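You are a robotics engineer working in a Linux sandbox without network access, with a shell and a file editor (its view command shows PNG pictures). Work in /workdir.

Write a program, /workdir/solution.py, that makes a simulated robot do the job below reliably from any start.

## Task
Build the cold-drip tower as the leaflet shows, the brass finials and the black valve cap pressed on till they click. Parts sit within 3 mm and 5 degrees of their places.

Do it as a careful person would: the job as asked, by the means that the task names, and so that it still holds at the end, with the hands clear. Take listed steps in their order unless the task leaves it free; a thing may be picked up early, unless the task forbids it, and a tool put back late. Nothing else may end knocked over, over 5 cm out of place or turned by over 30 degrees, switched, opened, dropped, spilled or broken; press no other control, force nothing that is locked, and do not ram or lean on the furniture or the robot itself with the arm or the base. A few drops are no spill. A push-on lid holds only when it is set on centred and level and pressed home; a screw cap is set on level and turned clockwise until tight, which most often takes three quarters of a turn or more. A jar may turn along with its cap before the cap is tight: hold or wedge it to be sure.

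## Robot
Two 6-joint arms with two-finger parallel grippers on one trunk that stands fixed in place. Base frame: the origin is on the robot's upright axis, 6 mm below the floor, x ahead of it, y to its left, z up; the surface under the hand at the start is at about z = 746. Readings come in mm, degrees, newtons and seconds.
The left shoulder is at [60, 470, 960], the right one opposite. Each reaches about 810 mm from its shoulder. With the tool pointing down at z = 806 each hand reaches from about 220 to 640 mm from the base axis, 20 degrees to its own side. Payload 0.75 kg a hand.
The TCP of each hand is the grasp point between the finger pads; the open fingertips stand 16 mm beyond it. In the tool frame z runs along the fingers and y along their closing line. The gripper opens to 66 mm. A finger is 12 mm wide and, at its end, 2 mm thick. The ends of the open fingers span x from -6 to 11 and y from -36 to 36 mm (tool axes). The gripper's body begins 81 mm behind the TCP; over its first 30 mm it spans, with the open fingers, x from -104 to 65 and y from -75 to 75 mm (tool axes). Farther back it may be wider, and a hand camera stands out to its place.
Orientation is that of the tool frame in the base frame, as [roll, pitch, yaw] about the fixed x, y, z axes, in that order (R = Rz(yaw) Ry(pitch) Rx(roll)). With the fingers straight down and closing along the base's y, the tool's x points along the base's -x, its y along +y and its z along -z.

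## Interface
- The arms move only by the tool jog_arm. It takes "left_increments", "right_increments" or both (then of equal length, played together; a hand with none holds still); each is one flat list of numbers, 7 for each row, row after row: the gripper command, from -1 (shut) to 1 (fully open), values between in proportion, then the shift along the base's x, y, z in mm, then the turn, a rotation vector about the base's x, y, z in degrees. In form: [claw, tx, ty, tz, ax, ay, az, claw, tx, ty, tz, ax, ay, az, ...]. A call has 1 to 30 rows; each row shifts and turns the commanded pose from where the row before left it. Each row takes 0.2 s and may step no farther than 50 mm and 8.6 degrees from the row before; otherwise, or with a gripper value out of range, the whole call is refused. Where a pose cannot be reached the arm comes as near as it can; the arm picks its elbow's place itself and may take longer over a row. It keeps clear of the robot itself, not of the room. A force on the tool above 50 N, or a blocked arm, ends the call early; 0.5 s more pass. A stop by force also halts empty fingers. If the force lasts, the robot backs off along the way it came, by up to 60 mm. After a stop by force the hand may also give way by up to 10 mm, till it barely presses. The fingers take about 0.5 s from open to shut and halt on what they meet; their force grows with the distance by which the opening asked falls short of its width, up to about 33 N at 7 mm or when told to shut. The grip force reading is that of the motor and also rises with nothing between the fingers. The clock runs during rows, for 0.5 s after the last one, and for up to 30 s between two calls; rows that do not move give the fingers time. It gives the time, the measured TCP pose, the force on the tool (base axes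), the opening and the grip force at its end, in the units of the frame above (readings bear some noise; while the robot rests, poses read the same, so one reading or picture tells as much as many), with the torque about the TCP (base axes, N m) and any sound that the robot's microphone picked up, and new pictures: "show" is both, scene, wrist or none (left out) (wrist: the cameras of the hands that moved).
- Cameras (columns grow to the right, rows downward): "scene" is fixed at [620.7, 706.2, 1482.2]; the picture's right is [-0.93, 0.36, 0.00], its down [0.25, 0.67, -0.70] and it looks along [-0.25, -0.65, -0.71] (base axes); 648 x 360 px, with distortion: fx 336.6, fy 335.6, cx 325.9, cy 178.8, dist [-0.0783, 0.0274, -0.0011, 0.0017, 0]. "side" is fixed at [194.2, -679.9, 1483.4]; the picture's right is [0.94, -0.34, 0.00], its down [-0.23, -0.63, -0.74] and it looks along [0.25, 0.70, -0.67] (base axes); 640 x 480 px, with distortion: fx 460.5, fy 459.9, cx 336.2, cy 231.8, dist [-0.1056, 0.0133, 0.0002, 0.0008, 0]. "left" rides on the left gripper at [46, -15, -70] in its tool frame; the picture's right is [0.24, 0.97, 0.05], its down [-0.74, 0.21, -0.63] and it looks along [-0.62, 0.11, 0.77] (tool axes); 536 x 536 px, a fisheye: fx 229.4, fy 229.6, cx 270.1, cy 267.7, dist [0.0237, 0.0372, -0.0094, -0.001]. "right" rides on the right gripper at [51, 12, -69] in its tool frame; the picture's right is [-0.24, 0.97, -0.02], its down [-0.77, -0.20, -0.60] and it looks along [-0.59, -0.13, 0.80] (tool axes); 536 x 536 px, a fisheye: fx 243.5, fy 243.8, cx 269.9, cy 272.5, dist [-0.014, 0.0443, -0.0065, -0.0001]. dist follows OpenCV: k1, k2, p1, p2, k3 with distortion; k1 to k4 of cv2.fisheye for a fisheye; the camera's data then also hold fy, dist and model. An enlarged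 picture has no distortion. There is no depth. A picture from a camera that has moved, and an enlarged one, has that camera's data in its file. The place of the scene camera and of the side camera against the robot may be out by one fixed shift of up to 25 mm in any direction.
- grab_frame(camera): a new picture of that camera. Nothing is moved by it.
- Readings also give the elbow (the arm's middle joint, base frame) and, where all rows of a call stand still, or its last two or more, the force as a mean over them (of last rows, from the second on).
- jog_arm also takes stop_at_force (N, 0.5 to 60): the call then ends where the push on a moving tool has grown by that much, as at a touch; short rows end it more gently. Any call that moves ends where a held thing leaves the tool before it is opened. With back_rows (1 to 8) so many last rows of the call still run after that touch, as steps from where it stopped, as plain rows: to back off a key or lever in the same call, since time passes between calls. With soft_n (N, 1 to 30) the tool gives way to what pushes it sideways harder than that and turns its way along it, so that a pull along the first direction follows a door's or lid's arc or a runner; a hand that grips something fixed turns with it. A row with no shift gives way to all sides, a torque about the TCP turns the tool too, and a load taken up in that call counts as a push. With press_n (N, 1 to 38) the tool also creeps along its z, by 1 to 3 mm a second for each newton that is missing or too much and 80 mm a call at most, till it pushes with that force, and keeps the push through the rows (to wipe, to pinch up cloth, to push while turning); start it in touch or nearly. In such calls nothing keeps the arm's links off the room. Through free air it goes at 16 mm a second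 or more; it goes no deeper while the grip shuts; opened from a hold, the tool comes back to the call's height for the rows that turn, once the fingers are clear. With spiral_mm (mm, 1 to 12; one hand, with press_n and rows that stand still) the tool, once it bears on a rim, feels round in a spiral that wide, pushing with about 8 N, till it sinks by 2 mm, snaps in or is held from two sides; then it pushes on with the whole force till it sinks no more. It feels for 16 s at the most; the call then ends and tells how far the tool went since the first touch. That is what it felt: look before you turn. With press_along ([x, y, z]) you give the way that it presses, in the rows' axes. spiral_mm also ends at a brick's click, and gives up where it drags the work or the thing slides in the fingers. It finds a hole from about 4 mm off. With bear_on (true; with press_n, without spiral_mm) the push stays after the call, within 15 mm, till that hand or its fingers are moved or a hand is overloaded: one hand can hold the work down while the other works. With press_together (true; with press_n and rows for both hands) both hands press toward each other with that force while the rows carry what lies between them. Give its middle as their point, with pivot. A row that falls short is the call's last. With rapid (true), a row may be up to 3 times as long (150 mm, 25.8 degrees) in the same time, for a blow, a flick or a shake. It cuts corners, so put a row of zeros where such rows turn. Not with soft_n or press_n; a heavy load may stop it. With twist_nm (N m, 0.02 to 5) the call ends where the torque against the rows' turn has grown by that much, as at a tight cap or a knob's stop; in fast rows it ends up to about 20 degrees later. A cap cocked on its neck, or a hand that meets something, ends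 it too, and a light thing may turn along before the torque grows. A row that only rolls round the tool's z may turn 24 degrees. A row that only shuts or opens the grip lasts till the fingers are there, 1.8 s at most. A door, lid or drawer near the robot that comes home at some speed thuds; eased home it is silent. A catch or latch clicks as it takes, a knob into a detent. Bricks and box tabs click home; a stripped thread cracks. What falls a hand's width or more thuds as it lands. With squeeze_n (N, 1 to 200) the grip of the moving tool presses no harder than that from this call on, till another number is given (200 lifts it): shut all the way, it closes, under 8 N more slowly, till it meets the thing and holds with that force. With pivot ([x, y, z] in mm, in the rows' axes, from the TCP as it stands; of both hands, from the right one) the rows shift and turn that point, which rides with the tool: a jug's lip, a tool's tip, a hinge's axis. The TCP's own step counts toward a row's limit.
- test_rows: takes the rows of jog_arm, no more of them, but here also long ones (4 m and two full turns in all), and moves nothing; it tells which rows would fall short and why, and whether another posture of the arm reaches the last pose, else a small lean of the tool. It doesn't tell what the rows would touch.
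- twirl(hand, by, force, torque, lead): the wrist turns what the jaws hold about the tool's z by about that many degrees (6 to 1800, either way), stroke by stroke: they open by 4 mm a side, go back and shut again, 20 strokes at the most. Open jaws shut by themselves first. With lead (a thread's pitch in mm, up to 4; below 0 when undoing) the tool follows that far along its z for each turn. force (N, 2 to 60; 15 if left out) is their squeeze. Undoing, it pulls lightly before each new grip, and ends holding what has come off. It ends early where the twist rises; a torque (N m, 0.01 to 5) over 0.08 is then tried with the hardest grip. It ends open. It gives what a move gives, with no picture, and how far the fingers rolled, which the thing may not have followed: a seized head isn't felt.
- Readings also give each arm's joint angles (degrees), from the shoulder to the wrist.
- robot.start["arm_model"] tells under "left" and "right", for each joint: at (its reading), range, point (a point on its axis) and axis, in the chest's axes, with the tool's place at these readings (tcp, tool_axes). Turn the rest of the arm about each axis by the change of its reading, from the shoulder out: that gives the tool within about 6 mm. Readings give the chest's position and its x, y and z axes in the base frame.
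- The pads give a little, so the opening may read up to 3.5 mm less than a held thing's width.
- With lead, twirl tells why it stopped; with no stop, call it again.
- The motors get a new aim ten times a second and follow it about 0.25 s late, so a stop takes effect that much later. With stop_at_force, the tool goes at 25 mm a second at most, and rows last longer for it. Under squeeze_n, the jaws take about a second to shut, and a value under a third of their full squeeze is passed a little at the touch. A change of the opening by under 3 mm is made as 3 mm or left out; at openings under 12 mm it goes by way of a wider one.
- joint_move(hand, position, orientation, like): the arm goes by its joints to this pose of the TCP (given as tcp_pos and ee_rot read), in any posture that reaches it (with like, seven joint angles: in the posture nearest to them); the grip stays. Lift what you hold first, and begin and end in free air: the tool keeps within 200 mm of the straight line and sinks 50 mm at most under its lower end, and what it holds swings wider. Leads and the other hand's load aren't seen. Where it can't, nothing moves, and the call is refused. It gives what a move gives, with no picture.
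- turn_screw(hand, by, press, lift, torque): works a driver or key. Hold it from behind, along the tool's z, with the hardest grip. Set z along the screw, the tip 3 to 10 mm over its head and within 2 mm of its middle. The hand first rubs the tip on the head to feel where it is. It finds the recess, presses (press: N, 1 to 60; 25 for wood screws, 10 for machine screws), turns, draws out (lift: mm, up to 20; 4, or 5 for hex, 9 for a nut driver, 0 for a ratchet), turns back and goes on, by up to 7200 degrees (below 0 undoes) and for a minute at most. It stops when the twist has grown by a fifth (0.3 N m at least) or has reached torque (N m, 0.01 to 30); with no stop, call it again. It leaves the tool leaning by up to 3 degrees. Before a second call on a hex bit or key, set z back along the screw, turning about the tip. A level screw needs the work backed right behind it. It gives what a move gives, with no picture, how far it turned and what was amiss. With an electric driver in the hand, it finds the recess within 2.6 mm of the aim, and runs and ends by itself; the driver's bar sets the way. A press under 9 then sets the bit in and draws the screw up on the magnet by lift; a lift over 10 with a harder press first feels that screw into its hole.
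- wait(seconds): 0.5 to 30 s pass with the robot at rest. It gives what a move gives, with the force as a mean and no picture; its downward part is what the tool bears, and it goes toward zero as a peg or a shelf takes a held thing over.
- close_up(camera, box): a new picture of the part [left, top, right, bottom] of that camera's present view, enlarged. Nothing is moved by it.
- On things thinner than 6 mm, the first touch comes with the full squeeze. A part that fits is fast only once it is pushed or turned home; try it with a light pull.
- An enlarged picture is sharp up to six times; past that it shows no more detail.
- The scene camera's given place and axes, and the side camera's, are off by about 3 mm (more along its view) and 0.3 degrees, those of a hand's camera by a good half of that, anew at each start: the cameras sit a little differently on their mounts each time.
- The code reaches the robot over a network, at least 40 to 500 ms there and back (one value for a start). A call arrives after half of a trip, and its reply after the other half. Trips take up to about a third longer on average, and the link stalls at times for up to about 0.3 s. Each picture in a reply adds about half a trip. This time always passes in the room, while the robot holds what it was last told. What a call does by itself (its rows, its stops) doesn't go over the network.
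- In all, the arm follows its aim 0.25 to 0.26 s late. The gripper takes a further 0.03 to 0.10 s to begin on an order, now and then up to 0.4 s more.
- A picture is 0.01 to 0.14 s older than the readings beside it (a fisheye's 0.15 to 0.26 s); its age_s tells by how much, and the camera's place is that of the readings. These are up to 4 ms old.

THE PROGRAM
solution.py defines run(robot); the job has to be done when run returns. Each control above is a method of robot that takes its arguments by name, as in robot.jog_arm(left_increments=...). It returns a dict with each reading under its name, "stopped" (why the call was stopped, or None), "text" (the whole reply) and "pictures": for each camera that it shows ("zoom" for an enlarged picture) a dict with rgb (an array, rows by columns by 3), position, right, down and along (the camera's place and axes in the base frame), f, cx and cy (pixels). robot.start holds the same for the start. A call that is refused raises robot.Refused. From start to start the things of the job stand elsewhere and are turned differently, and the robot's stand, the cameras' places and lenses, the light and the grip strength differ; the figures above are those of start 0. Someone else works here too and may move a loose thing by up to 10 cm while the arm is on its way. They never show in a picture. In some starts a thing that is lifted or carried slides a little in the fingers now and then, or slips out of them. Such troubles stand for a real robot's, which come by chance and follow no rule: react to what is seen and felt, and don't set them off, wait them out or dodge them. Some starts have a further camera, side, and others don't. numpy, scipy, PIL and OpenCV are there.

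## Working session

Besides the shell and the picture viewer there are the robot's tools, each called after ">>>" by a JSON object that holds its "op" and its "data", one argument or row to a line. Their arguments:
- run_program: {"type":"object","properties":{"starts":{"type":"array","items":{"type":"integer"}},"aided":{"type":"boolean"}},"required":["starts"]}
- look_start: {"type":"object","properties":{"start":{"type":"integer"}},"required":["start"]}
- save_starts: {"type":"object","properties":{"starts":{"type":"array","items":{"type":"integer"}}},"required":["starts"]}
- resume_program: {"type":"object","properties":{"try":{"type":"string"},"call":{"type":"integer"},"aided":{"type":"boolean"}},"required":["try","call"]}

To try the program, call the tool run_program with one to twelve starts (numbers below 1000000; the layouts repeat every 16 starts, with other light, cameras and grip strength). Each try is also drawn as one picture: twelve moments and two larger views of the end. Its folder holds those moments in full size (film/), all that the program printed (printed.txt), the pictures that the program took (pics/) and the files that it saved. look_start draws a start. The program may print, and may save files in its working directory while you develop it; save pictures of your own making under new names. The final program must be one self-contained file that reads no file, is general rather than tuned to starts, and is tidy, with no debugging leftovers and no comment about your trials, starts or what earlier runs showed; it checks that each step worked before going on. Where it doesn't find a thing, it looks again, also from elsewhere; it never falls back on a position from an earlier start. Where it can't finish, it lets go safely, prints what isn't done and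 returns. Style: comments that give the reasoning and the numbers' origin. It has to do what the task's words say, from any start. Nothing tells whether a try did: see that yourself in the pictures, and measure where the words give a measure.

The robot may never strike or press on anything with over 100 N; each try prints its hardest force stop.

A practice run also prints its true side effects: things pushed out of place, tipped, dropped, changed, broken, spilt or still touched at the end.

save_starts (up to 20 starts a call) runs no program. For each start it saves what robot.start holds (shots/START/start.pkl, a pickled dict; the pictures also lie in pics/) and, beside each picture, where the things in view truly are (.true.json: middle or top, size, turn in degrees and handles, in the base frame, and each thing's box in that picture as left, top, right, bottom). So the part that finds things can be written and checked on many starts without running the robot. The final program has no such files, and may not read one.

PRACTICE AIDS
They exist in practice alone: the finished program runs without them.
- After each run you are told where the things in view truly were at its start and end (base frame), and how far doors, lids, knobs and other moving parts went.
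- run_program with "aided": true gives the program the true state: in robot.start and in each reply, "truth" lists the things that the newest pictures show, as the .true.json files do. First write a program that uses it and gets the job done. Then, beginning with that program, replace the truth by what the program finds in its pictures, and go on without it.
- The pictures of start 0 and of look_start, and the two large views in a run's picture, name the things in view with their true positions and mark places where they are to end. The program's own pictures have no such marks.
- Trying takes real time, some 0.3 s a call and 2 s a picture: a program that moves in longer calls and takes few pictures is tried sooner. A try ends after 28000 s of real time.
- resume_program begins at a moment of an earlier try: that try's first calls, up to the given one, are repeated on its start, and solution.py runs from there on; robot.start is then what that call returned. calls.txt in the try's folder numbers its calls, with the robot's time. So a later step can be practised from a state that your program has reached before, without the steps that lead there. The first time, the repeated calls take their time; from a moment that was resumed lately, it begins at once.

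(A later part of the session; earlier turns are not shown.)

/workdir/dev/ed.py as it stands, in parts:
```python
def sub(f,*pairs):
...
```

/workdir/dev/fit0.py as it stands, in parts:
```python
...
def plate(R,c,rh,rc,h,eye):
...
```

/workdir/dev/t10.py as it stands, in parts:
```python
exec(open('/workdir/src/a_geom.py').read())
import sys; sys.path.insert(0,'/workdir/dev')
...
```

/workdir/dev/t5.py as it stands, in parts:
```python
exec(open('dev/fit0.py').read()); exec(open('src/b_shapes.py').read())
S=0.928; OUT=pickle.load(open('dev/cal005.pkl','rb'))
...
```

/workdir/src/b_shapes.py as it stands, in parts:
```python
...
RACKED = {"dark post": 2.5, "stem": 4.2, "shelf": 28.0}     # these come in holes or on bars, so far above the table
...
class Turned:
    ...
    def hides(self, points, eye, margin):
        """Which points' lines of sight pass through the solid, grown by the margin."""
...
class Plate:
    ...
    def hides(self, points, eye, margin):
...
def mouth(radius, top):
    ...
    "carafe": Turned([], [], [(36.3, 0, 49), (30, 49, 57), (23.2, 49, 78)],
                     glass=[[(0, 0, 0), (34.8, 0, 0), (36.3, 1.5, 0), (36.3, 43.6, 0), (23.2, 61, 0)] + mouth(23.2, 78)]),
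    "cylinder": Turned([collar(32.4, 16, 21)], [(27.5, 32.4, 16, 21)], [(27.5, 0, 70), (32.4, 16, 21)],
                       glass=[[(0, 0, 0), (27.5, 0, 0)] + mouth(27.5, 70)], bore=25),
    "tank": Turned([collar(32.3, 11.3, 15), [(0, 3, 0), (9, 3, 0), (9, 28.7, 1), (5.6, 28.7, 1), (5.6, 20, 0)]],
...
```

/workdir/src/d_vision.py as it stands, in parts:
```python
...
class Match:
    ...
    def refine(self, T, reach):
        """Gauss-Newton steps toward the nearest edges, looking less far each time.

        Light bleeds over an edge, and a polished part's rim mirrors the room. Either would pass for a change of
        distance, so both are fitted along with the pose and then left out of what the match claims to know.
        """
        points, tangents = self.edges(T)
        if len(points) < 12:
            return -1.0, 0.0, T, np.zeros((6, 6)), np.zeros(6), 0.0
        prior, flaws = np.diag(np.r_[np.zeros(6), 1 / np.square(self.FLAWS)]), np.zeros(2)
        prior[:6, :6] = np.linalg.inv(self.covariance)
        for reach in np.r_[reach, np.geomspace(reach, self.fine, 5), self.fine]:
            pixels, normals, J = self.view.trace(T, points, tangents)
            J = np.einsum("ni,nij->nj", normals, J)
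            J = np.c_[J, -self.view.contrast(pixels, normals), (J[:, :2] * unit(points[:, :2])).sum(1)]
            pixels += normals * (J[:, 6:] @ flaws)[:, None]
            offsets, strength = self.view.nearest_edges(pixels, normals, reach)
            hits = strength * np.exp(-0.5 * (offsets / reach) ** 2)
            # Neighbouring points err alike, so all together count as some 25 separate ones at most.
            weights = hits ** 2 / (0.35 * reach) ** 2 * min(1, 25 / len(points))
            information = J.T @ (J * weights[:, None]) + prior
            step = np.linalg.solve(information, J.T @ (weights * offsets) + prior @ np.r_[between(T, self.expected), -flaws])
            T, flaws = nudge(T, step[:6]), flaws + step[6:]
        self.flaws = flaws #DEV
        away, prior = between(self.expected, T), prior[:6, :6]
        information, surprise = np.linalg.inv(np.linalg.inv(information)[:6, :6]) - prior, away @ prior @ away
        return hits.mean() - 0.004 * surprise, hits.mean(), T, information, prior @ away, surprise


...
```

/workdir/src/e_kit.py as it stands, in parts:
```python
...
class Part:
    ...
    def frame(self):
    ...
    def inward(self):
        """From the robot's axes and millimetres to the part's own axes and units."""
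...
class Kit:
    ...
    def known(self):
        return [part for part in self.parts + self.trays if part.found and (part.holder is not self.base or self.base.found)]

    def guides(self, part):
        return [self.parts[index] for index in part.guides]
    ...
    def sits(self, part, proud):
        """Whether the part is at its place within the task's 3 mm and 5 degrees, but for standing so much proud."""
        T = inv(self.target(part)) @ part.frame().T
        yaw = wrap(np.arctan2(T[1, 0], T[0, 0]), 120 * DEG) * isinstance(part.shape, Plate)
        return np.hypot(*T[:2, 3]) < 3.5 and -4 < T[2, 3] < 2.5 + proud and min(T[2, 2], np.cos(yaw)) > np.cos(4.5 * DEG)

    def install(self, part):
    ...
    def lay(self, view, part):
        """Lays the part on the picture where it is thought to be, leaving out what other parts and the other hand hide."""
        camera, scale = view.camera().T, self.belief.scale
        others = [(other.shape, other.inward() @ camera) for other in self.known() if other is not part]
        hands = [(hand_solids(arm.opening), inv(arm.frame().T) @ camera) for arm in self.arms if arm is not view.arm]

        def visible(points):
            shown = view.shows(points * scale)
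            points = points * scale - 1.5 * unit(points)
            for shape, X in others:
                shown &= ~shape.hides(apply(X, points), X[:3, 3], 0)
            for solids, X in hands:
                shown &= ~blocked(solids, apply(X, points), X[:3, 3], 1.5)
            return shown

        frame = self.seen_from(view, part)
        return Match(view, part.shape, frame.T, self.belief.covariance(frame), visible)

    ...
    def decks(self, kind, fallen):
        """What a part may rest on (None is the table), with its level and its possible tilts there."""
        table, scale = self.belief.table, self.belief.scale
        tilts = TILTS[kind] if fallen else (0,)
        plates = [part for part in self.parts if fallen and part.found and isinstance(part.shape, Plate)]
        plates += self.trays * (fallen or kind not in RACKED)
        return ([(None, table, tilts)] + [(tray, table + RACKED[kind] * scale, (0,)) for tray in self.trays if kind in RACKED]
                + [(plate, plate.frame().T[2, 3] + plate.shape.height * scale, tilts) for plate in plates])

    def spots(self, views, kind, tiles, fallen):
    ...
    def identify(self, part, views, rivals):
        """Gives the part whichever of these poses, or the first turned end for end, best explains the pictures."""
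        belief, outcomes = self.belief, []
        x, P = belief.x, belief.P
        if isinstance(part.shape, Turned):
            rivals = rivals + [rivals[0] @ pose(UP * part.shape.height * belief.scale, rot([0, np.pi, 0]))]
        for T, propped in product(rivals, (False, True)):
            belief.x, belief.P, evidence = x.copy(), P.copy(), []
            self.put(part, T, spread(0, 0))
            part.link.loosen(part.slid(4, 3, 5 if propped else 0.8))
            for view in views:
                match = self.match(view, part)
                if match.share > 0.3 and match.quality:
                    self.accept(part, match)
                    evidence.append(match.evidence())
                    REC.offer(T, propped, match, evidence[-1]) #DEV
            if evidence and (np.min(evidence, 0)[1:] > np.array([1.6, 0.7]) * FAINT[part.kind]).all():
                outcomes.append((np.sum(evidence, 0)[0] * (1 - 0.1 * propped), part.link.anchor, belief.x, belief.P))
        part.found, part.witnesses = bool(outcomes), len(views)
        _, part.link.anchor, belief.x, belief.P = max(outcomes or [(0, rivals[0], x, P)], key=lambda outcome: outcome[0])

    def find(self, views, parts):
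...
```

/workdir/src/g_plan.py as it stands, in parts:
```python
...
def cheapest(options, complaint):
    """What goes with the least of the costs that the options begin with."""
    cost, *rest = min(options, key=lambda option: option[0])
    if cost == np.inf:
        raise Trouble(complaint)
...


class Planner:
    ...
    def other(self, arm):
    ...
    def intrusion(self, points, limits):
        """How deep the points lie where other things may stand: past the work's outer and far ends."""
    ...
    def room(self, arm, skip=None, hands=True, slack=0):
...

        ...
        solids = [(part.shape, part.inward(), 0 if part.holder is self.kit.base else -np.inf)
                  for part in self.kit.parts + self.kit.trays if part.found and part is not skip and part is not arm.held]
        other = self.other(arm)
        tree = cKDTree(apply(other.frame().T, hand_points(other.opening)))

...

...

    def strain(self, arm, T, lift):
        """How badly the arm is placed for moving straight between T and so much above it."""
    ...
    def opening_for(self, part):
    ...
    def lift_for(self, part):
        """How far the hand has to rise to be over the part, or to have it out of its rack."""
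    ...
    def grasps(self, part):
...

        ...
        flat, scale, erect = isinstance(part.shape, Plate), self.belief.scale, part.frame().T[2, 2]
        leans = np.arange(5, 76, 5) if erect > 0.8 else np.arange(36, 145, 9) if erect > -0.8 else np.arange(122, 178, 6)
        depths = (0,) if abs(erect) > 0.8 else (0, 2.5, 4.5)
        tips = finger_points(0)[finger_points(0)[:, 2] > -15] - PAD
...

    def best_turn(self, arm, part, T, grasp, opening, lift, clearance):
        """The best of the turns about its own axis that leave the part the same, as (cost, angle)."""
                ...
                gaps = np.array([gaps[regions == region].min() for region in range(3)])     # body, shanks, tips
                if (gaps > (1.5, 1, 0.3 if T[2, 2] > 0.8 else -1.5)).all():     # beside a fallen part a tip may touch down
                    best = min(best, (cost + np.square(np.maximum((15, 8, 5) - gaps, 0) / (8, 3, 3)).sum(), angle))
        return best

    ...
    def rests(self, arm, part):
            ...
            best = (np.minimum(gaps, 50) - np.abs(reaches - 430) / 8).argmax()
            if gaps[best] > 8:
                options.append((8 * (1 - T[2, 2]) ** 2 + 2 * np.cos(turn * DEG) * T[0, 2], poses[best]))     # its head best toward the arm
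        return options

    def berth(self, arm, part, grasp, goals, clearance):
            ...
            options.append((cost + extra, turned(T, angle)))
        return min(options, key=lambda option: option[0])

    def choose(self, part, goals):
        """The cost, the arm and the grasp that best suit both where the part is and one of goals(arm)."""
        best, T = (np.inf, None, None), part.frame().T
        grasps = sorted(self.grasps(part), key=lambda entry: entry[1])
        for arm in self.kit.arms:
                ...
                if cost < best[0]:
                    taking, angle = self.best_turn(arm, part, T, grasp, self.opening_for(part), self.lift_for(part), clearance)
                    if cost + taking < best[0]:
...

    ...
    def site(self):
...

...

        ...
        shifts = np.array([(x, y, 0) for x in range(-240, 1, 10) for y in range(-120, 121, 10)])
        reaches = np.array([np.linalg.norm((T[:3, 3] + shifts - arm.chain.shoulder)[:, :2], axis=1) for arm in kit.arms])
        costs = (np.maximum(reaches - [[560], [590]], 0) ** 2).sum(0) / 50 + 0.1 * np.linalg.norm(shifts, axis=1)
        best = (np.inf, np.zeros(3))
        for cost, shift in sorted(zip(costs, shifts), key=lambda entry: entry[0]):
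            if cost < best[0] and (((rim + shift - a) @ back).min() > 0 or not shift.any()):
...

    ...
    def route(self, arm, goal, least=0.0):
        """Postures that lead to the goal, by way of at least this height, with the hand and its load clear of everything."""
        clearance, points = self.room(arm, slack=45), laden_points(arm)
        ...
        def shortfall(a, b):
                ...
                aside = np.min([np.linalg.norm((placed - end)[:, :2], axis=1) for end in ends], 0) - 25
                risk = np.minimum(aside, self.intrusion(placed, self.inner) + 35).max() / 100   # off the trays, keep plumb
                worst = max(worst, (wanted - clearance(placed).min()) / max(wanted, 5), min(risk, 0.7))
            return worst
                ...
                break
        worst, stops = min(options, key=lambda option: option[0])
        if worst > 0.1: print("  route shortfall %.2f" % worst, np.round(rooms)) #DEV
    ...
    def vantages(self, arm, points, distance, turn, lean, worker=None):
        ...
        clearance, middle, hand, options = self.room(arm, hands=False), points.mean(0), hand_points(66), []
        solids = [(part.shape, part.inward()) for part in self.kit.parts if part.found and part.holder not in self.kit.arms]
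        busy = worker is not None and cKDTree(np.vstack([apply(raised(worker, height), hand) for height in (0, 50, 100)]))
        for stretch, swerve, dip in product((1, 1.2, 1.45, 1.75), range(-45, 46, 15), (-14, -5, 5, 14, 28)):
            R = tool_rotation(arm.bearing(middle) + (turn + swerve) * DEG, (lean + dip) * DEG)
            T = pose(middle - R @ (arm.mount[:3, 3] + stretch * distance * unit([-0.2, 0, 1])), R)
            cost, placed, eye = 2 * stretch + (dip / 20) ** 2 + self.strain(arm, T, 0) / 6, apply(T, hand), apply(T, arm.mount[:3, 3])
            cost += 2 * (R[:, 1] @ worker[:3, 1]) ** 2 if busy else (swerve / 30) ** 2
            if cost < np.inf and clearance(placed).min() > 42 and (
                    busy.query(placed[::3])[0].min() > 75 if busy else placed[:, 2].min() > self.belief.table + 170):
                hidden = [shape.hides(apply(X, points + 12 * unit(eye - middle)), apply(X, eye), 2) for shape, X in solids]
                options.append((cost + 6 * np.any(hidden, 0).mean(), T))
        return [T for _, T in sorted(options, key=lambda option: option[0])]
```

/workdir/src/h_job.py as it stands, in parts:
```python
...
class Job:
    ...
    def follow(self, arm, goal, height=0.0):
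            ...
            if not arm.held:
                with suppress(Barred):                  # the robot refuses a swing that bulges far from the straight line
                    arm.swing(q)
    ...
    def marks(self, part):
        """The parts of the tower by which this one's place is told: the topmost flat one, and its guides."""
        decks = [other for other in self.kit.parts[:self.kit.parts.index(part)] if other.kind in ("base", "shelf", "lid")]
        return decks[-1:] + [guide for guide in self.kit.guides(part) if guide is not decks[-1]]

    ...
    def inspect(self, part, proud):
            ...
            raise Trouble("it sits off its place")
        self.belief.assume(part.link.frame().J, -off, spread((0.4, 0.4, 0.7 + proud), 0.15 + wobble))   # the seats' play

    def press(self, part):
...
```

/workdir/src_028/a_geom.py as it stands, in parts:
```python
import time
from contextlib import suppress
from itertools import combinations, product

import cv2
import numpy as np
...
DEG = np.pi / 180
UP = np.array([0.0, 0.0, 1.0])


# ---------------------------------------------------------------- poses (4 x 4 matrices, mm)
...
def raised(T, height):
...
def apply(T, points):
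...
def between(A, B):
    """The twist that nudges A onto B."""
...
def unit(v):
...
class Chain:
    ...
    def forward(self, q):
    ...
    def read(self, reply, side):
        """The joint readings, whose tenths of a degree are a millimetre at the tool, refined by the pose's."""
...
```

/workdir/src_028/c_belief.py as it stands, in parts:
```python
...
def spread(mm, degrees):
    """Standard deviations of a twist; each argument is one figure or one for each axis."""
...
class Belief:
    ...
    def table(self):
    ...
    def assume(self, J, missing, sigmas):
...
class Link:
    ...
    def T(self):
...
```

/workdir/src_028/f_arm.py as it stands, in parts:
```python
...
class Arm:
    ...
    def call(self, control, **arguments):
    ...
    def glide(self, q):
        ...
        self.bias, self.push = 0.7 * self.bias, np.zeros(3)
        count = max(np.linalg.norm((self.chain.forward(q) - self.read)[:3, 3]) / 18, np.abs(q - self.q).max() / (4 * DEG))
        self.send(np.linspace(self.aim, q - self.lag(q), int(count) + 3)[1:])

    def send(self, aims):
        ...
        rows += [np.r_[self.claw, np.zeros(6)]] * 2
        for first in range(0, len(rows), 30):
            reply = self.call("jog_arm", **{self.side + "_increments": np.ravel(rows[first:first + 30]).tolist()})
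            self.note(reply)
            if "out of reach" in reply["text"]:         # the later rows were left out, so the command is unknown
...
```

```bash
cd /workdir && cat > /tmp/e.py <<'E'
exec(open('dev/ed.py').read())
sub('src/a_geom.py','import time\n','''"""Builds the cold-drip tower with two arms, in the leaflet's order.

The hands' cameras first survey the table. The base and the shelves serve as marks from which the arms'
errors and the kit's size are learnt; the other parts are found by their outlines and colours. The base is
slid within easy reach. Then each part is looked at, picked up, measured in the hand and lowered into its
place while the other hand's camera watches; finials and cap are pressed till they click. Every step is
checked in pictures, and a part that has moved or fallen is searched for and taken again.

Lengths are in millimetres and angles in radians unless said otherwise. A "cost" has no unit: 1 is a slight
drawback, 10 a grave one.
"""
import time
''')
sub('src/b_shapes.py','''                     glass=[[(0, 0, 0), (34.8, 0, 0), (36.3, 1.5, 0), (36.3, 43.6, 0), (23.2, 61, 0)] + mouth(23.2, 78)]),
''','''                     glass=[[(0, 0, 0), (34.8, 0, 0), (36.3, 1.5, 0), (36.3, 43.6, 0), (23.2, 61, 0)]
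                            + mouth(23.2, 78)]),
''')
sub('src/d_vision.py','''            step = np.linalg.solve(information, J.T @ (weights * offsets) + prior @ np.r_[between(T, self.expected), -flaws])
''','''            pull = J.T @ (weights * offsets) + prior @ np.r_[between(T, self.expected), -flaws]
            step = np.linalg.solve(information, pull)
''')
sub('src/e_kit.py','''        return [part for part in self.parts + self.trays if part.found and (part.holder is not self.base or self.base.found)]
''','''        return [part for part in self.parts + self.trays
                if part.found and (part.holder is not self.base or self.base.found)]
''',
'''        return np.hypot(*T[:2, 3]) < 3.5 and -4 < T[2, 3] < 2.5 + proud and min(T[2, 2], np.cos(yaw)) > np.cos(4.5 * DEG)
''','''        square = min(T[2, 2], np.cos(yaw)) > np.cos(4.5 * DEG)
        return square and np.hypot(*T[:2, 3]) < 3.5 and -4 < T[2, 3] < 2.5 + proud
''',
'''        """Whether the part is at its place within the task's 3 mm and 5 degrees, but for standing so much proud."""
''','''        """Whether the part is in its seat, but for standing so much proud.

        A seat leaves less play than the task's 3 mm and 5 degrees, and a part that has missed it stands high or
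        askew; the limits lie between the two, so as to allow for the pictures' error.
        """
''',
'''"""Lays the part on the picture where it is thought to be, leaving out what other parts and the other hand hide."""''',
'''"""Lays the part on the picture where it is thought to be, less what other parts and the other hand hide."""''',
'''        return ([(None, table, tilts)] + [(tray, table + RACKED[kind] * scale, (0,)) for tray in self.trays if kind in RACKED]
                + [(plate, plate.frame().T[2, 3] + plate.shape.height * scale, tilts) for plate in plates])
''','''        racks = [(tray, table + RACKED[kind] * scale, (0,)) for tray in self.trays if kind in RACKED]
        tops = [(plate, plate.frame().T[2, 3] + plate.shape.height * scale, tilts) for plate in plates]
        return [(None, table, tilts)] + racks + tops
''',
'''        _, part.link.anchor, belief.x, belief.P = max(outcomes or [(0, rivals[0], x, P)], key=lambda outcome: outcome[0])
''','''        _, part.link.anchor, belief.x, belief.P = max(outcomes, key=first, default=(0, rivals[0], x, P))
''')
sub('src/a_geom.py','''UP = np.array([0.0, 0.0, 1.0])
''','''UP = np.array([0.0, 0.0, 1.0])
first = itemgetter(0)
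''','''from itertools import combinations, product
''','''from itertools import combinations, product
from operator import itemgetter
''')
sub('src/f_arm.py','''        count = max(np.linalg.norm((self.chain.forward(q) - self.read)[:3, 3]) / 18, np.abs(q - self.q).max() / (4 * DEG))
''','''        length = np.linalg.norm((self.chain.forward(q) - self.read)[:3, 3])
        count = max(length / 18, np.abs(q - self.q).max() / (4 * DEG))
''','''        for first in range(0, len(rows), 30):
            reply = self.call("jog_arm", **{self.side + "_increments": np.ravel(rows[first:first + 30]).tolist()})
''','''        for sent in range(0, len(rows), 30):
            reply = self.call("jog_arm", **{self.side + "_increments": np.ravel(rows[sent:sent + 30]).tolist()})
''')
sub('src/g_plan.py','''                  for part in self.kit.parts + self.kit.trays if part.found and part is not skip and part is not arm.held]
''','''                  for part in self.kit.parts + self.kit.trays if part.found and part not in (skip, arm.held)]
''',
'''        leans = np.arange(5, 76, 5) if erect > 0.8 else np.arange(36, 145, 9) if erect > -0.8 else np.arange(122, 178, 6)
''','''        leans = np.arange(*(5, 76, 5) if erect > 0.8 else (36, 145, 9) if erect > -0.8 else (122, 178, 6))
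''',
'''                if (gaps > (1.5, 1, 0.3 if T[2, 2] > 0.8 else -1.5)).all():     # beside a fallen part a tip may touch down
''','''                if (gaps > (1.5, 1, 0.3 if T[2, 2] > 0.8 else -1.5)).all():     # by a fallen part a tip may touch down
''',
'''                options.append((8 * (1 - T[2, 2]) ** 2 + 2 * np.cos(turn * DEG) * T[0, 2], poses[best]))     # its head best toward the arm
''','''                options.append((8 * (1 - T[2, 2]) ** 2 + 2 * np.cos(turn * DEG) * T[0, 2], poses[best]))
''',
'''            if gaps[best] > 8:
''','''            if gaps[best] > 8:                          # best upright, else with its head toward the arm
''',
'''        best, T = (np.inf, None, None), part.frame().T
''','''        best, T, opening, lift = (np.inf, None, None), part.frame().T, self.opening_for(part), self.lift_for(part)
''',
'self.best_turn(arm, part, T, grasp, self.opening_for(part), self.lift_for(part), clearance)','self.best_turn(arm, part, T, grasp, opening, lift, clearance)',
'''        reaches = np.array([np.linalg.norm((T[:3, 3] + shifts - arm.chain.shoulder)[:, :2], axis=1) for arm in kit.arms])
''','''        reaches = np.array([np.hypot(*(T[:3, 3] + shifts - arm.chain.shoulder).T[:2]) for arm in kit.arms])
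''',
'"""Postures that lead to the goal, by way of at least this height, with the hand and its load clear of everything."""',
'"""Postures that lead to the goal, by way of at least this height, with hand and load clear of everything."""',
'''                risk = np.minimum(aside, self.intrusion(placed, self.inner) + 35).max() / 100   # off the trays, keep plumb
''','''                # Beyond the trays unknown things stand, so there the hand had best move plumb.
                risk = np.minimum(aside, self.intrusion(placed, self.inner) + 35).max() / 100
''',
'''        solids = [(part.shape, part.inward()) for part in self.kit.parts if part.found and part.holder not in self.kit.arms]
        busy = worker is not None and cKDTree(np.vstack([apply(raised(worker, height), hand) for height in (0, 50, 100)]))
''','''        solids = [(part.shape, part.inward()) for part in self.kit.parts
                  if part.found and part.holder not in self.kit.arms]
        busy = worker is not None and cKDTree(np.vstack([apply(raised(worker, rise), hand) for rise in (0, 50, 100)]))
''',
'''            cost, placed, eye = 2 * stretch + (dip / 20) ** 2 + self.strain(arm, T, 0) / 6, apply(T, hand), apply(T, arm.mount[:3, 3])
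''','''            placed, eye = apply(T, hand), apply(T, arm.mount[:3, 3])
            cost = 2 * stretch + (dip / 20) ** 2 + self.strain(arm, T, 0) / 6
''',
'''                hidden = [shape.hides(apply(X, points + 12 * unit(eye - middle)), apply(X, eye), 2) for shape, X in solids]
''','''                front = points + 12 * unit(eye - middle)
                hidden = [shape.hides(apply(X, front), apply(X, eye), 2) for shape, X in solids]
''',
'min(options, key=lambda option: option[0])\n    if cost','min(options, key=first)\n    if cost',
'return min(options, key=lambda option: option[0])','return min(options, key=first)',
'worst, stops = min(options, key=lambda option: option[0])','worst, stops = min(options, key=first)',
'sorted(options, key=lambda option: option[0])','sorted(options, key=first)',
'sorted(zip(costs, shifts), key=lambda entry: entry[0])','sorted(zip(costs, shifts), key=first)')
sub('src/h_job.py','''# the robot refuses a swing that bulges far from the straight line''','''# the robot refuses a swing that bulges far; then go by stages''',
'''        decks = [other for other in self.kit.parts[:self.kit.parts.index(part)] if other.kind in ("base", "shelf", "lid")]
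''','''        earlier = self.kit.parts[:self.kit.parts.index(part)]
        decks = [other for other in earlier if other.kind in ("base", "shelf", "lid")]
''',
'''        self.belief.assume(part.link.frame().J, -off, spread((0.4, 0.4, 0.7 + proud), 0.15 + wobble))   # the seats' play
''','''        play = spread((0.4, 0.4, 0.7 + proud), 0.15 + wobble)   # a seat tells the place better than a picture does
        self.belief.assume(part.link.frame().J, -off, play)
''')
E
python3 /tmp/e.py; awk 'length>120 && !/#DEV$/ {print FILENAME":"FNR": "$0}' src/*.py; grep -n "\bfirst\b" src/*.py | grep -v '"""\|#' | cut -c1-100; python3 dev/t40.py 028_start50 | tail -3; python3 dev/build.py
```

```text
src/a_geom.py:3:The hands' cameras first survey the table. The base and the shelves serve as marks f
src/a_geom.py:25:first = itemgetter(0)
src/e_kit.py:143:        A sliver of a part fits many an edge, so those that show most come first an
src/e_kit.py:369:        _, part.link.anchor, belief.x, belief.P = max(outcomes, key=first, default=
src/g_plan.py:69:    cost, *rest = min(options, key=first)
src/g_plan.py:224:        return min(options, key=first)
src/g_plan.py:270:        for cost, shift in sorted(zip(costs, shifts), key=first):
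src/g_plan.py:349:        worst, stops = min(options, key=first)
src/g_plan.py:376:        return [T for _, T in sorted(options, key=first)]
028_start50 1:r30/1/v25 2:l25/1/v31[17] 3:l20/1/v28 4:l25/1/v29 5:l15/0/v77[inf] 6:r30/1/v52 7:l5/1/v52(drop 0)[1] 8:r30/1/v59 9:l30/1/v60 10:l25/1/v59 11:l25/1/v58 12:r45/1/v89 13:l20/2/v54[1] 14:l5/1/v52 15:l20/1/v64 16:r40/1/v73 17:l35/2/v73 18:l30/0/v55 19:r50/3/v72 [8.2 5.  4.5]
```

```bash
cd /workdir && python3 dev/build.py final && grep -c "" solution.py && grep -n "REC\|DEV\|print(" solution.py; python3 -c "import solution"
```

```text
2362
2362:    print("Not done: " + ", ".join(job.undone) if job.undone else "The tower is built.")
```

>>> {"op": "run_program", "data": {
  "starts": [100,101,102,103,104,105,106,107,108,109]
}}

```text
start 100: the program ran to its end; ended at 1583 s after 797 calls; force stops 0; side effects: none; picture: runs/029_start100/film.png
truly, at the start (base frame, mm): drip tower base middle [591.0, -47.0, 755.0], turned -106.0 degrees; dark post middle [681.0, 353.0, 817.0], turned 53.0 degrees; pale post middle [600.0, 359.0, 819.0], turned -22.0 degrees; dark post middle [678.0, 296.0, 817.0], turned -66.0 degrees; pale post middle [592.0, 310.0, 819.0], turned -46.0 degrees; dark post middle [675.0, 239.0, 817.0], turned 58.0 degrees; pale post middle [606.0, 255.0, 819.0], turned 66.0 degrees; tower shelf middle [457.0, 292.0, 776.0], turned -154.0 degrees; tower shelf middle [399.0, -352.0, 776.0], turned 22.0 degrees; drip carafe middle [589.0, -204.0, 799.0], turned 143.0 degrees; grounds cylinder middle [469.0, -210.0, 795.0], turned 94.0 degrees; drip sieve middle [671.0, 132.0, 788.0], turned -81.0 degrees; shower dish middle [373.0, -173.0, 768.0], turned -165.0 degrees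; water tank middle [591.0, -313.0, 803.0], turned 45.0 degrees; valve stem middle [600.0, 197.0, 805.0], turned -133.0 degrees; tank lid middle [598.0, -413.0, 767.0], turned 115.0 degrees
truly, at the end (base frame, mm): drip tower base middle [450.0, -21.0, 755.0], turned -115.0 degrees; dark post middle [497.0, -42.0, 821.0], turned 29.0 degrees; pale post middle [497.0, -42.0, 936.0], turned -41.0 degrees; dark post middle [380.0, -54.0, 821.0], turned -108.0 degrees; pale post middle [380.0, -54.0, 936.0], turned -87.0 degrees; dark post middle [429.0, 54.0, 821.0], turned 17.0 degrees; pale post middle [429.0, 54.0, 936.0], turned 17.0 degrees; tower shelf middle [422.0, -24.0, 870.0], turned 125.0 degrees; tower shelf middle [422.0, -23.0, 979.0], turned 125.0 degrees; drip carafe middle [435.0, -14.0, 803.0], turned 166.0 degrees; grounds cylinder middle [436.0, -14.0, 895.0], turned 111.0 degrees; drip sieve middle [436.0, -14.0, 893.0], turned -124.0 degrees; shower dish middle [436.0, -13.0, 934.0], turned -167.0 degrees; water tank middle [436.0, -14.0, 1016.0], turned 79.0 degrees; valve stem middle [436.0, -14.0, 1034.0], turned -128.0 degrees; tank lid middle [437.0, -14.0, 1062.0], turned 127.0 degrees
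The tower is built.

start 101: the program ran to its end; ended at 1635 s after 827 calls; force stops 0; side effects: none; picture: runs/029_start101/film.png
truly, at the start (base frame, mm): drip tower base middle [467.0, -9.0, 762.0], turned -71.0 degrees; dark post middle [533.0, 367.0, 823.0], turned -117.0 degrees; pale post middle [467.0, 338.0, 825.0], turned -44.0 degrees; dark post middle [544.0, 313.0, 823.0], turned 16.0 degrees; pale post middle [477.0, 286.0, 825.0], turned -99.0 degrees; dark post middle [556.0, 258.0, 823.0], turned 9.0 degrees; pale post middle [479.0, 250.0, 825.0], turned 142.0 degrees; tower shelf middle [378.0, 278.0, 781.0], turned -166.0 degrees; tower shelf middle [383.0, -340.0, 783.0], turned -90.0 degrees; drip carafe middle [564.0, -179.0, 805.0], turned -131.0 degrees; grounds cylinder middle [469.0, -183.0, 801.0], turned -97.0 degrees; drip sieve middle [566.0, 167.0, 795.0], turned 16.0 degrees; shower dish middle [358.0, -165.0, 775.0], turned 127.0 degrees; water tank middle [535.0, -293.0, 809.0], turned -7.0 degrees; valve stem middle [496.0, 199.0, 812.0], turned -156.0 degrees; tank lid middle [553.0, -499.0, 758.0], turned -51.0 degrees
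truly, at the end (base frame, mm): drip tower base middle [413.0, -5.0, 762.0], turned -69.0 degrees; dark post middle [461.0, 12.0, 827.0], turned -153.0 degrees; pale post middle [461.0, 13.0, 940.0], turned -85.0 degrees; dark post middle [346.0, 31.0, 827.0], turned -21.0 degrees; pale post middle [346.0, 31.0, 940.0], turned -122.0 degrees; dark post middle [387.0, -77.0, 827.0], turned -8.0 degrees; pale post middle [387.0, -78.0, 940.0], turned 111.0 degrees; tower shelf middle [395.0, -28.0, 875.0], turned 171.0 degrees; tower shelf middle [413.0, -5.0, 982.0], turned -69.0 degrees; drip carafe middle [398.0, -11.0, 809.0], turned -107.0 degrees; grounds cylinder middle [398.0, -12.0, 900.0], turned -79.0 degrees; drip sieve middle [398.0, -12.0, 897.0], turned 20.0 degrees; shower dish middle [398.0, -12.0, 938.0], turned 136.0 degrees; water tank middle [398.0, -10.0, 1018.0], turned 26.0 degrees; valve stem middle [398.0, -11.0, 1036.0], turned -170.0 degrees; tank lid middle [398.0, -10.0, 1064.0], turned 38.0 degrees
The tower is built.

start 102: the program ran to its end; ended at 362 s after 200 calls; force stops 0; side effects: none; picture: runs/029_start102/film.png
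truly, at the start (base frame, mm): drip tower base middle [494.0, -70.0, 751.0], turned -116.0 degrees; dark post middle [701.0, 340.0, 814.0], turned 19.0 degrees; pale post middle [618.0, 354.0, 816.0], turned -115.0 degrees; dark post middle [687.0, 284.0, 814.0], turned -89.0 degrees; pale post middle [616.0, 286.0, 816.0], turned -175.0 degrees; dark post middle [674.0, 228.0, 814.0], turned -118.0 degrees; pale post middle [597.0, 258.0, 816.0], turned 36.0 degrees; tower shelf middle [486.0, 312.0, 773.0], turned -98.0 degrees; tower shelf middle [326.0, -379.0, 773.0], turned 138.0 degrees; drip carafe middle [522.0, -272.0, 796.0], turned 46.0 degrees; grounds cylinder middle [432.0, -246.0, 792.0], turned -170.0 degrees; drip sieve middle [619.0, 134.0, 785.0], turned -116.0 degrees; shower dish middle [356.0, -162.0, 764.0], turned 118.0 degrees; water tank middle [517.0, -376.0, 799.0], turned -6.0 degrees; valve stem middle [591.0, 199.0, 802.0], turned 160.0 degrees; tank lid middle [432.0, -489.0, 764.0], turned 14.0 degrees
truly, at the end (base frame, mm): drip tower base middle [440.0, 5.0, 751.0], turned -110.0 degrees; dark post middle [701.0, 340.0, 814.0], turned 19.0 degrees; pale post middle [618.0, 354.0, 816.0], turned -115.0 degrees; dark post middle [687.0, 284.0, 814.0], turned -89.0 degrees; pale post middle [616.0, 286.0, 816.0], turned -175.0 degrees; dark post middle [674.0, 228.0, 814.0], turned -118.0 degrees; pale post middle [597.0, 258.0, 816.0], turned 36.0 degrees; tower shelf middle [486.0, 312.0, 773.0], turned -98.0 degrees; tower shelf middle [326.0, -379.0, 773.0], turned 138.0 degrees; drip carafe middle [424.0, 12.0, 800.0], turned 75.0 degrees; grounds cylinder middle [432.0, -246.0, 792.0], turned -170.0 degrees; drip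 sieve middle [619.0, 134.0, 785.0], turned -116.0 degrees; shower dish middle [356.0, -162.0, 764.0], turned 118.0 degrees; water tank middle [517.0, -376.0, 799.0], turned -6.0 degrees; valve stem middle [591.0, 199.0, 802.0], turned 160.0 degrees; tank lid middle [432.0, -489.0, 764.0], turned 14.0 degrees
Not done: carafe (no hand can take it and put it in), dark post, dark post, dark post, shelf, cylinder, sieve, dish, pale post, pale post, pale post, shelf, finial, finial, finial, tank, stem, lid, cap

start 103: the program ran to its end; ended at 1726 s after 903 calls; force stops 0; side effects: none; picture: runs/029_start103/film.png
truly, at the start (base frame, mm): drip tower base middle [436.0, -61.0, 742.0], turned -86.0 degrees; dark post middle [510.0, 386.0, 800.0], turned 5.0 degrees; pale post middle [435.0, 355.0, 802.0], turned -116.0 degrees; dark post middle [518.0, 333.0, 800.0], turned -70.0 degrees; pale post middle [480.0, 323.0, 802.0], turned -37.0 degrees; dark post middle [525.0, 281.0, 800.0], turned 69.0 degrees; pale post middle [469.0, 287.0, 802.0], turned 21.0 degrees; tower shelf middle [340.0, 275.0, 762.0], turned -158.0 degrees; tower shelf middle [448.0, -372.0, 761.0], turned -172.0 degrees; drip carafe middle [562.0, -202.0, 783.0], turned 150.0 degrees; grounds cylinder middle [479.0, -257.0, 779.0], turned 94.0 degrees; drip sieve middle [507.0, 179.0, 773.0], turned 107.0 degrees; shower dish middle [376.0, -233.0, 754.0], turned -15.0 degrees; water tank middle [607.0, -306.0, 787.0], turned -175.0 degrees; valve stem middle [465.0, 228.0, 789.0], turned 165.0 degrees; tank lid middle [559.0, -499.0, 738.0], turned 73.0 degrees
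truly, at the end (base frame, mm): drip tower base middle [391.0, 6.0, 742.0], turned -85.0 degrees; dark post middle [439.0, 10.0, 804.0], turned -35.0 degrees; pale post middle [439.0, 10.0, 911.0], turned -140.0 degrees; dark post middle [349.0, -53.0, 804.0], turned -122.0 degrees; pale post middle [348.0, -53.0, 911.0], turned -69.0 degrees; dark post middle [339.0, 56.0, 804.0], turned 26.0 degrees; pale post middle [339.0, 56.0, 911.0], turned -51.0 degrees; tower shelf middle [369.0, -10.0, 850.0], turned 155.0 degrees; tower shelf middle [391.0, 6.0, 950.0], turned -85.0 degrees; drip carafe middle [375.0, 5.0, 787.0], turned -177.0 degrees; grounds cylinder middle [375.0, 5.0, 873.0], turned 123.0 degrees; drip sieve middle [376.0, 5.0, 870.0], turned 85.0 degrees; shower dish middle [375.0, 5.0, 909.0], turned 4.0 degrees; water tank middle [375.0, 5.0, 985.0], turned -144.0 degrees; valve stem middle [375.0, 5.0, 1001.0], turned 164.0 degrees; tank lid middle [376.0, 5.0, 1028.0], turned 161.0 degrees
The tower is built.

start 104: the program ran to its end; ended at 1426 s after 752 calls; force stops 0; side effects: none; picture: runs/029_start104/film.png
truly, at the start (base frame, mm): drip tower base middle [477.0, 97.0, 743.0], turned -79.0 degrees; dark post middle [519.0, 470.0, 801.0], turned -25.0 degrees; pale post middle [445.0, 482.0, 804.0], turned 95.0 degrees; dark post middle [517.0, 416.0, 801.0], turned -138.0 degrees; pale post middle [450.0, 433.0, 804.0], turned 87.0 degrees; dark post middle [516.0, 362.0, 801.0], turned -32.0 degrees; pale post middle [471.0, 339.0, 804.0], turned -17.0 degrees; tower shelf middle [352.0, 397.0, 763.0], turned -88.0 degrees; tower shelf middle [354.0, -227.0, 763.0], turned -92.0 degrees; drip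 carafe middle [507.0, -74.0, 785.0], turned 147.0 degrees; grounds cylinder middle [424.0, -100.0, 781.0], turned 16.0 degrees; drip sieve middle [499.0, 243.0, 774.0], turned -65.0 degrees; shower dish middle [342.0, -97.0, 755.0], turned 99.0 degrees; water tank middle [527.0, -189.0, 788.0], turned -133.0 degrees; valve stem middle [446.0, 320.0, 791.0], turned 76.0 degrees; tank lid middle [403.0, -368.0, 739.0], turned -100.0 degrees
truly, at the end (base frame, mm): drip tower base middle [355.0, 75.0, 743.0], turned -72.0 degrees; dark post middle [292.0, 113.0, 806.0], turned -83.0 degrees; pale post middle [292.0, 113.0, 914.0], turned 38.0 degrees; dark post middle [401.0, 89.0, 806.0], turned -178.0 degrees; pale post middle [401.0, 90.0, 914.0], turned 42.0 degrees; dark post middle [326.0, 7.0, 806.0], turned -80.0 degrees; pale post middle [327.0, 7.0, 914.0], turned -82.0 degrees; tower shelf middle [355.0, 74.0, 852.0], turned -72.0 degrees; tower shelf middle [356.0, 75.0, 955.0], turned -72.0 degrees; drip carafe middle [340.0, 70.0, 789.0], turned 170.0 degrees; grounds cylinder middle [340.0, 70.0, 876.0], turned 33.0 degrees; drip sieve middle [340.0, 69.0, 873.0], turned -92.0 degrees; shower dish middle [340.0, 71.0, 913.0], turned 109.0 degrees; water tank middle [341.0, 70.0, 990.0], turned -91.0 degrees; valve stem middle [341.0, 70.0, 1007.0], turned 41.0 degrees; tank lid middle [341.0, 70.0, 1034.0], turned -54.0 degrees
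The tower is built.

start 105: the program ran to its end; ended at 1496 s after 819 calls; force stops 0; side effects: none; picture: runs/029_start105/film.png
truly, at the start (base frame, mm): drip tower base middle [563.0, 156.0, 749.0], turned -59.0 degrees; dark post middle [587.0, 539.0, 807.0], turned -23.0 degrees; pale post middle [525.0, 545.0, 810.0], turned 112.0 degrees; dark post middle [594.0, 486.0, 807.0], turned -49.0 degrees; pale post middle [557.0, 472.0, 810.0], turned -175.0 degrees; dark post middle [602.0, 432.0, 807.0], turned 93.0 degrees; pale post middle [562.0, 406.0, 810.0], turned 55.0 degrees; tower shelf middle [414.0, 434.0, 769.0], turned -168.0 degrees; tower shelf middle [506.0, -209.0, 769.0], turned -65.0 degrees; drip carafe middle [684.0, -168.0, 791.0], turned 106.0 degrees; grounds cylinder middle [557.0, -80.0, 787.0], turned 55.0 degrees; drip sieve middle [606.0, 355.0, 781.0], turned -82.0 degrees; shower dish middle [658.0, -289.0, 761.0], turned -105.0 degrees; water tank middle [640.0, -71.0, 794.0], turned -20.0 degrees; valve stem middle [540.0, 379.0, 797.0], turned 145.0 degrees; tank lid middle [469.0, -96.0, 761.0], turned 84.0 degrees
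truly, at the end (base frame, mm): drip tower base middle [482.0, 63.0, 749.0], turned -64.0 degrees; dark post middle [526.0, 85.0, 812.0], turned -70.0 degrees; pale post middle [415.0, 92.0, 920.0], turned 56.0 degrees; dark post middle [414.0, 92.0, 812.0], turned -95.0 degrees; pale post middle [526.0, 85.0, 920.0], turned 136.0 degrees; dark post middle [464.0, -8.0, 812.0], turned 28.0 degrees; pale post middle [464.0, -8.0, 920.0], turned -8.0 degrees; tower shelf middle [467.0, 40.0, 858.0], turned 176.0 degrees; tower shelf middle [482.0, 63.0, 961.0], turned -64.0 degrees; drip carafe middle [468.0, 57.0, 795.0], turned 133.0 degrees; grounds cylinder middle [467.0, 57.0, 882.0], turned 70.0 degrees; drip sieve middle [468.0, 57.0, 879.0], turned -131.0 degrees; shower dish middle [468.0, 57.0, 919.0], turned -60.0 degrees; water tank middle [468.0, 56.0, 996.0], turned -2.0 degrees; valve stem middle [468.0, 56.0, 1013.0], turned 144.0 degrees; tank lid middle [468.0, 56.0, 1040.0], turned 94.0 degrees
The tower is built.

start 106: the program ran to its end; ended at 2054 s after 1054 calls; force stops 0; side effects: none; picture: runs/029_start106/film.png
truly, at the start (base frame, mm): drip tower base middle [515.0, -5.0, 748.0], turned -77.0 degrees; dark post middle [678.0, 383.0, 812.0], turned -59.0 degrees; pale post middle [603.0, 412.0, 815.0], turned 88.0 degrees; dark post middle [675.0, 324.0, 812.0], turned -14.0 degrees; pale post middle [615.0, 299.0, 815.0], turned 153.0 degrees; dark post middle [672.0, 265.0, 812.0], turned 20.0 degrees; pale post middle [586.0, 255.0, 815.0], turned 112.0 degrees; tower shelf middle [488.0, 327.0, 771.0], turned -49.0 degrees; tower shelf middle [448.0, -348.0, 771.0], turned -82.0 degrees; drip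 carafe middle [615.0, -293.0, 794.0], turned -108.0 degrees; grounds cylinder middle [489.0, -161.0, 790.0], turned -119.0 degrees; drip sieve middle [666.0, 174.0, 783.0], turned 112.0 degrees; shower dish middle [568.0, -398.0, 762.0], turned 30.0 degrees; water tank middle [597.0, -154.0, 798.0], turned 60.0 degrees; valve stem middle [594.0, 221.0, 801.0], turned -130.0 degrees; tank lid middle [391.0, -175.0, 761.0], turned -171.0 degrees
truly, at the end (base frame, mm): drip tower base middle [466.0, 20.0, 748.0], turned -78.0 degrees; dark post middle [518.0, 31.0, 817.0], turned -117.0 degrees; pale post middle [402.0, 68.0, 936.0], turned 45.0 degrees; dark post middle [427.0, -51.0, 817.0], turned -69.0 degrees; pale post middle [519.0, 31.0, 936.0], turned 124.0 degrees; dark post middle [401.0, 68.0, 817.0], turned -4.0 degrees; pale post middle [427.0, -52.0, 936.0], turned 88.0 degrees; tower shelf middle [466.0, 19.0, 868.0], turned -78.0 degrees; tower shelf middle [467.0, 19.0, 981.0], turned -78.0 degrees; drip carafe middle [448.0, 17.0, 798.0], turned -75.0 degrees; grounds cylinder middle [449.0, 16.0, 894.0], turned -103.0 degrees; drip sieve middle [449.0, 17.0, 891.0], turned 58.0 degrees; shower dish middle [449.0, 15.0, 934.0], turned 73.0 degrees; water tank middle [450.0, 15.0, 1019.0], turned 103.0 degrees; valve stem middle [450.0, 14.0, 1037.0], turned 174.0 degrees; tank lid middle [450.0, 14.0, 1067.0], turned -162.0 degrees
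The tower is built.

start 107: the program ran to its end; ended at 1605 s after 830 calls; force stops 0; side effects: none; picture: runs/029_start107/film.png
truly, at the start (base frame, mm): drip tower base middle [593.0, 38.0, 751.0], turned -119.0 degrees; dark post middle [636.0, 429.0, 812.0], turned 61.0 degrees; pale post middle [579.0, 412.0, 815.0], turned -81.0 degrees; dark post middle [636.0, 373.0, 812.0], turned 113.0 degrees; pale post middle [579.0, 351.0, 815.0], turned -77.0 degrees; dark post middle [637.0, 318.0, 812.0], turned 84.0 degrees; pale post middle [581.0, 294.0, 815.0], turned -35.0 degrees; tower shelf middle [451.0, 380.0, 773.0], turned -10.0 degrees; tower shelf middle [413.0, -264.0, 773.0], turned -55.0 degrees; drip carafe middle [602.0, -156.0, 795.0], turned -153.0 degrees; grounds cylinder middle [490.0, -138.0, 791.0], turned -92.0 degrees; drip sieve middle [619.0, 237.0, 784.0], turned -31.0 degrees; shower dish middle [583.0, -360.0, 764.0], turned 14.0 degrees; water tank middle [575.0, -240.0, 798.0], turned -118.0 degrees; valve stem middle [567.0, 271.0, 801.0], turned 169.0 degrees; tank lid middle [399.0, -135.0, 764.0], turned 169.0 degrees
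truly, at the end (base frame, mm): drip tower base middle [462.0, 15.0, 751.0], turned -119.0 degrees; dark post middle [447.0, 90.0, 817.0], turned 16.0 degrees; pale post middle [447.0, 90.0, 929.0], turned -122.0 degrees; dark post middle [506.0, -9.0, 817.0], turned 45.0 degrees; pale post middle [506.0, -9.0, 929.0], turned -131.0 degrees; dark post middle [391.0, -11.0, 817.0], turned 46.0 degrees; pale post middle [391.0, -11.0, 929.0], turned -22.0 degrees; tower shelf middle [448.0, 40.0, 865.0], turned 1.0 degrees; tower shelf middle [448.0, 40.0, 971.0], turned 1.0 degrees; drip carafe middle [448.0, 22.0, 799.0], turned -131.0 degrees; grounds cylinder middle [447.0, 23.0, 889.0], turned -75.0 degrees; drip sieve middle [447.0, 22.0, 886.0], turned -105.0 degrees; shower dish middle [447.0, 22.0, 927.0], turned 54.0 degrees; water tank middle [447.0, 22.0, 1007.0], turned -120.0 degrees; valve stem middle [447.0, 23.0, 1025.0], turned 111.0 degrees; tank lid middle [447.0, 22.0, 1052.0], turned 150.0 degrees
The tower is built.

start 108: the program ran to its end; ended at 1654 s after 844 calls; force stops 0; side effects: none; picture: runs/029_start108/film.png
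truly, at the start (base frame, mm): drip tower base middle [522.0, -82.0, 752.0], turned -8.0 degrees; dark post middle [611.0, 282.0, 812.0], turned 110.0 degrees; pale post middle [566.0, 285.0, 814.0], turned 111.0 degrees; dark post middle [611.0, 227.0, 812.0], turned -89.0 degrees; pale post middle [532.0, 236.0, 814.0], turned 22.0 degrees; dark post middle [611.0, 172.0, 812.0], turned 46.0 degrees; pale post middle [565.0, 152.0, 814.0], turned 84.0 degrees; tower shelf middle [436.0, 234.0, 773.0], turned -88.0 degrees; tower shelf middle [361.0, -442.0, 773.0], turned -132.0 degrees; drip carafe middle [572.0, -270.0, 795.0], turned -107.0 degrees; grounds cylinder middle [440.0, -280.0, 791.0], turned -33.0 degrees; drip sieve middle [595.0, 97.0, 784.0], turned 37.0 degrees; shower dish middle [310.0, -246.0, 765.0], turned -26.0 degrees; water tank middle [532.0, -406.0, 798.0], turned 61.0 degrees; valve stem middle [541.0, 127.0, 801.0], turned -114.0 degrees; tank lid middle [549.0, -487.0, 764.0], turned -165.0 degrees
truly, at the end (base frame, mm): drip tower base middle [413.0, -55.0, 752.0], turned -9.0 degrees; dark post middle [461.0, -113.0, 816.0], turned 63.0 degrees; pale post middle [461.0, -113.0, 927.0], turned 5.0 degrees; dark post middle [421.0, -6.0, 816.0], turned -119.0 degrees; pale post middle [348.0, -93.0, 927.0], turned -24.0 degrees; dark post middle [348.0, -94.0, 816.0], turned 31.0 degrees; pale post middle [421.0, -6.0, 927.0], turned 101.0 degrees; tower shelf middle [422.0, -82.0, 864.0], turned -130.0 degrees; tower shelf middle [422.0, -81.0, 969.0], turned -130.0 degrees; drip carafe middle [409.0, -71.0, 799.0], turned -77.0 degrees; grounds cylinder middle [409.0, -72.0, 888.0], turned -10.0 degrees; drip sieve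 middle [408.0, -73.0, 885.0], turned -46.0 degrees; shower dish middle [409.0, -71.0, 926.0], turned -18.0 degrees; water tank middle [409.0, -71.0, 1004.0], turned 101.0 degrees; valve stem middle [409.0, -71.0, 1022.0], turned -176.0 degrees; tank lid middle [410.0, -70.0, 1049.0], turned -126.0 degrees
The tower is built.

start 109: the program ran to its end; ended at 1452 s after 811 calls; force stops 0; side effects: none; picture: runs/029_start109/film.png
truly, at the start (base frame, mm): drip tower base middle [433.0, 9.0, 746.0], turned -78.0 degrees; dark post middle [613.0, 381.0, 801.0], turned 11.0 degrees; pale post middle [568.0, 374.0, 804.0], turned 179.0 degrees; dark post middle [608.0, 330.0, 801.0], turned -156.0 degrees; pale post middle [540.0, 350.0, 804.0], turned 172.0 degrees; dark post middle [602.0, 280.0, 801.0], turned 9.0 degrees; pale post middle [548.0, 309.0, 804.0], turned 150.0 degrees; tower shelf middle [457.0, 322.0, 765.0], turned -115.0 degrees; tower shelf middle [272.0, -289.0, 765.0], turned -104.0 degrees; drip carafe middle [424.0, -273.0, 785.0], turned -133.0 degrees; grounds cylinder middle [358.0, -197.0, 782.0], turned 170.0 degrees; drip sieve middle [602.0, 173.0, 776.0], turned -49.0 degrees; shower dish middle [280.0, -149.0, 758.0], turned 18.0 degrees; water tank middle [450.0, -191.0, 789.0], turned -118.0 degrees; valve stem middle [533.0, 245.0, 791.0], turned 132.0 degrees; tank lid middle [377.0, -444.0, 742.0], turned 106.0 degrees
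truly, at the end (base frame, mm): drip tower base middle [401.0, 26.0, 746.0], turned -74.0 degrees; dark post middle [372.0, -38.0, 805.0], turned -28.0 degrees; pale post middle [371.0, -37.0, 908.0], turned 152.0 degrees; dark post middle [343.0, 64.0, 805.0], turned 166.0 degrees; pale post middle [446.0, 38.0, 908.0], turned 138.0 degrees; dark post middle [446.0, 38.0, 805.0], turned -30.0 degrees; pale post middle [343.0, 64.0, 908.0], turned 118.0 degrees; tower shelf middle [383.0, 7.0, 849.0], turned 166.0 degrees; tower shelf middle [383.0, 7.0, 946.0], turned 166.0 degrees; drip carafe middle [387.0, 21.0, 789.0], turned -106.0 degrees; grounds cylinder middle [387.0, 23.0, 871.0], turned -175.0 degrees; drip sieve middle [387.0, 22.0, 869.0], turned -84.0 degrees; shower dish middle [386.0, 23.0, 906.0], turned 35.0 degrees; water tank middle [388.0, 21.0, 979.0], turned -97.0 degrees; valve stem middle [388.0, 21.0, 995.0], turned 79.0 degrees; tank lid middle [388.0, 21.0, 1021.0], turned 157.0 degrees
The tower is built.
```

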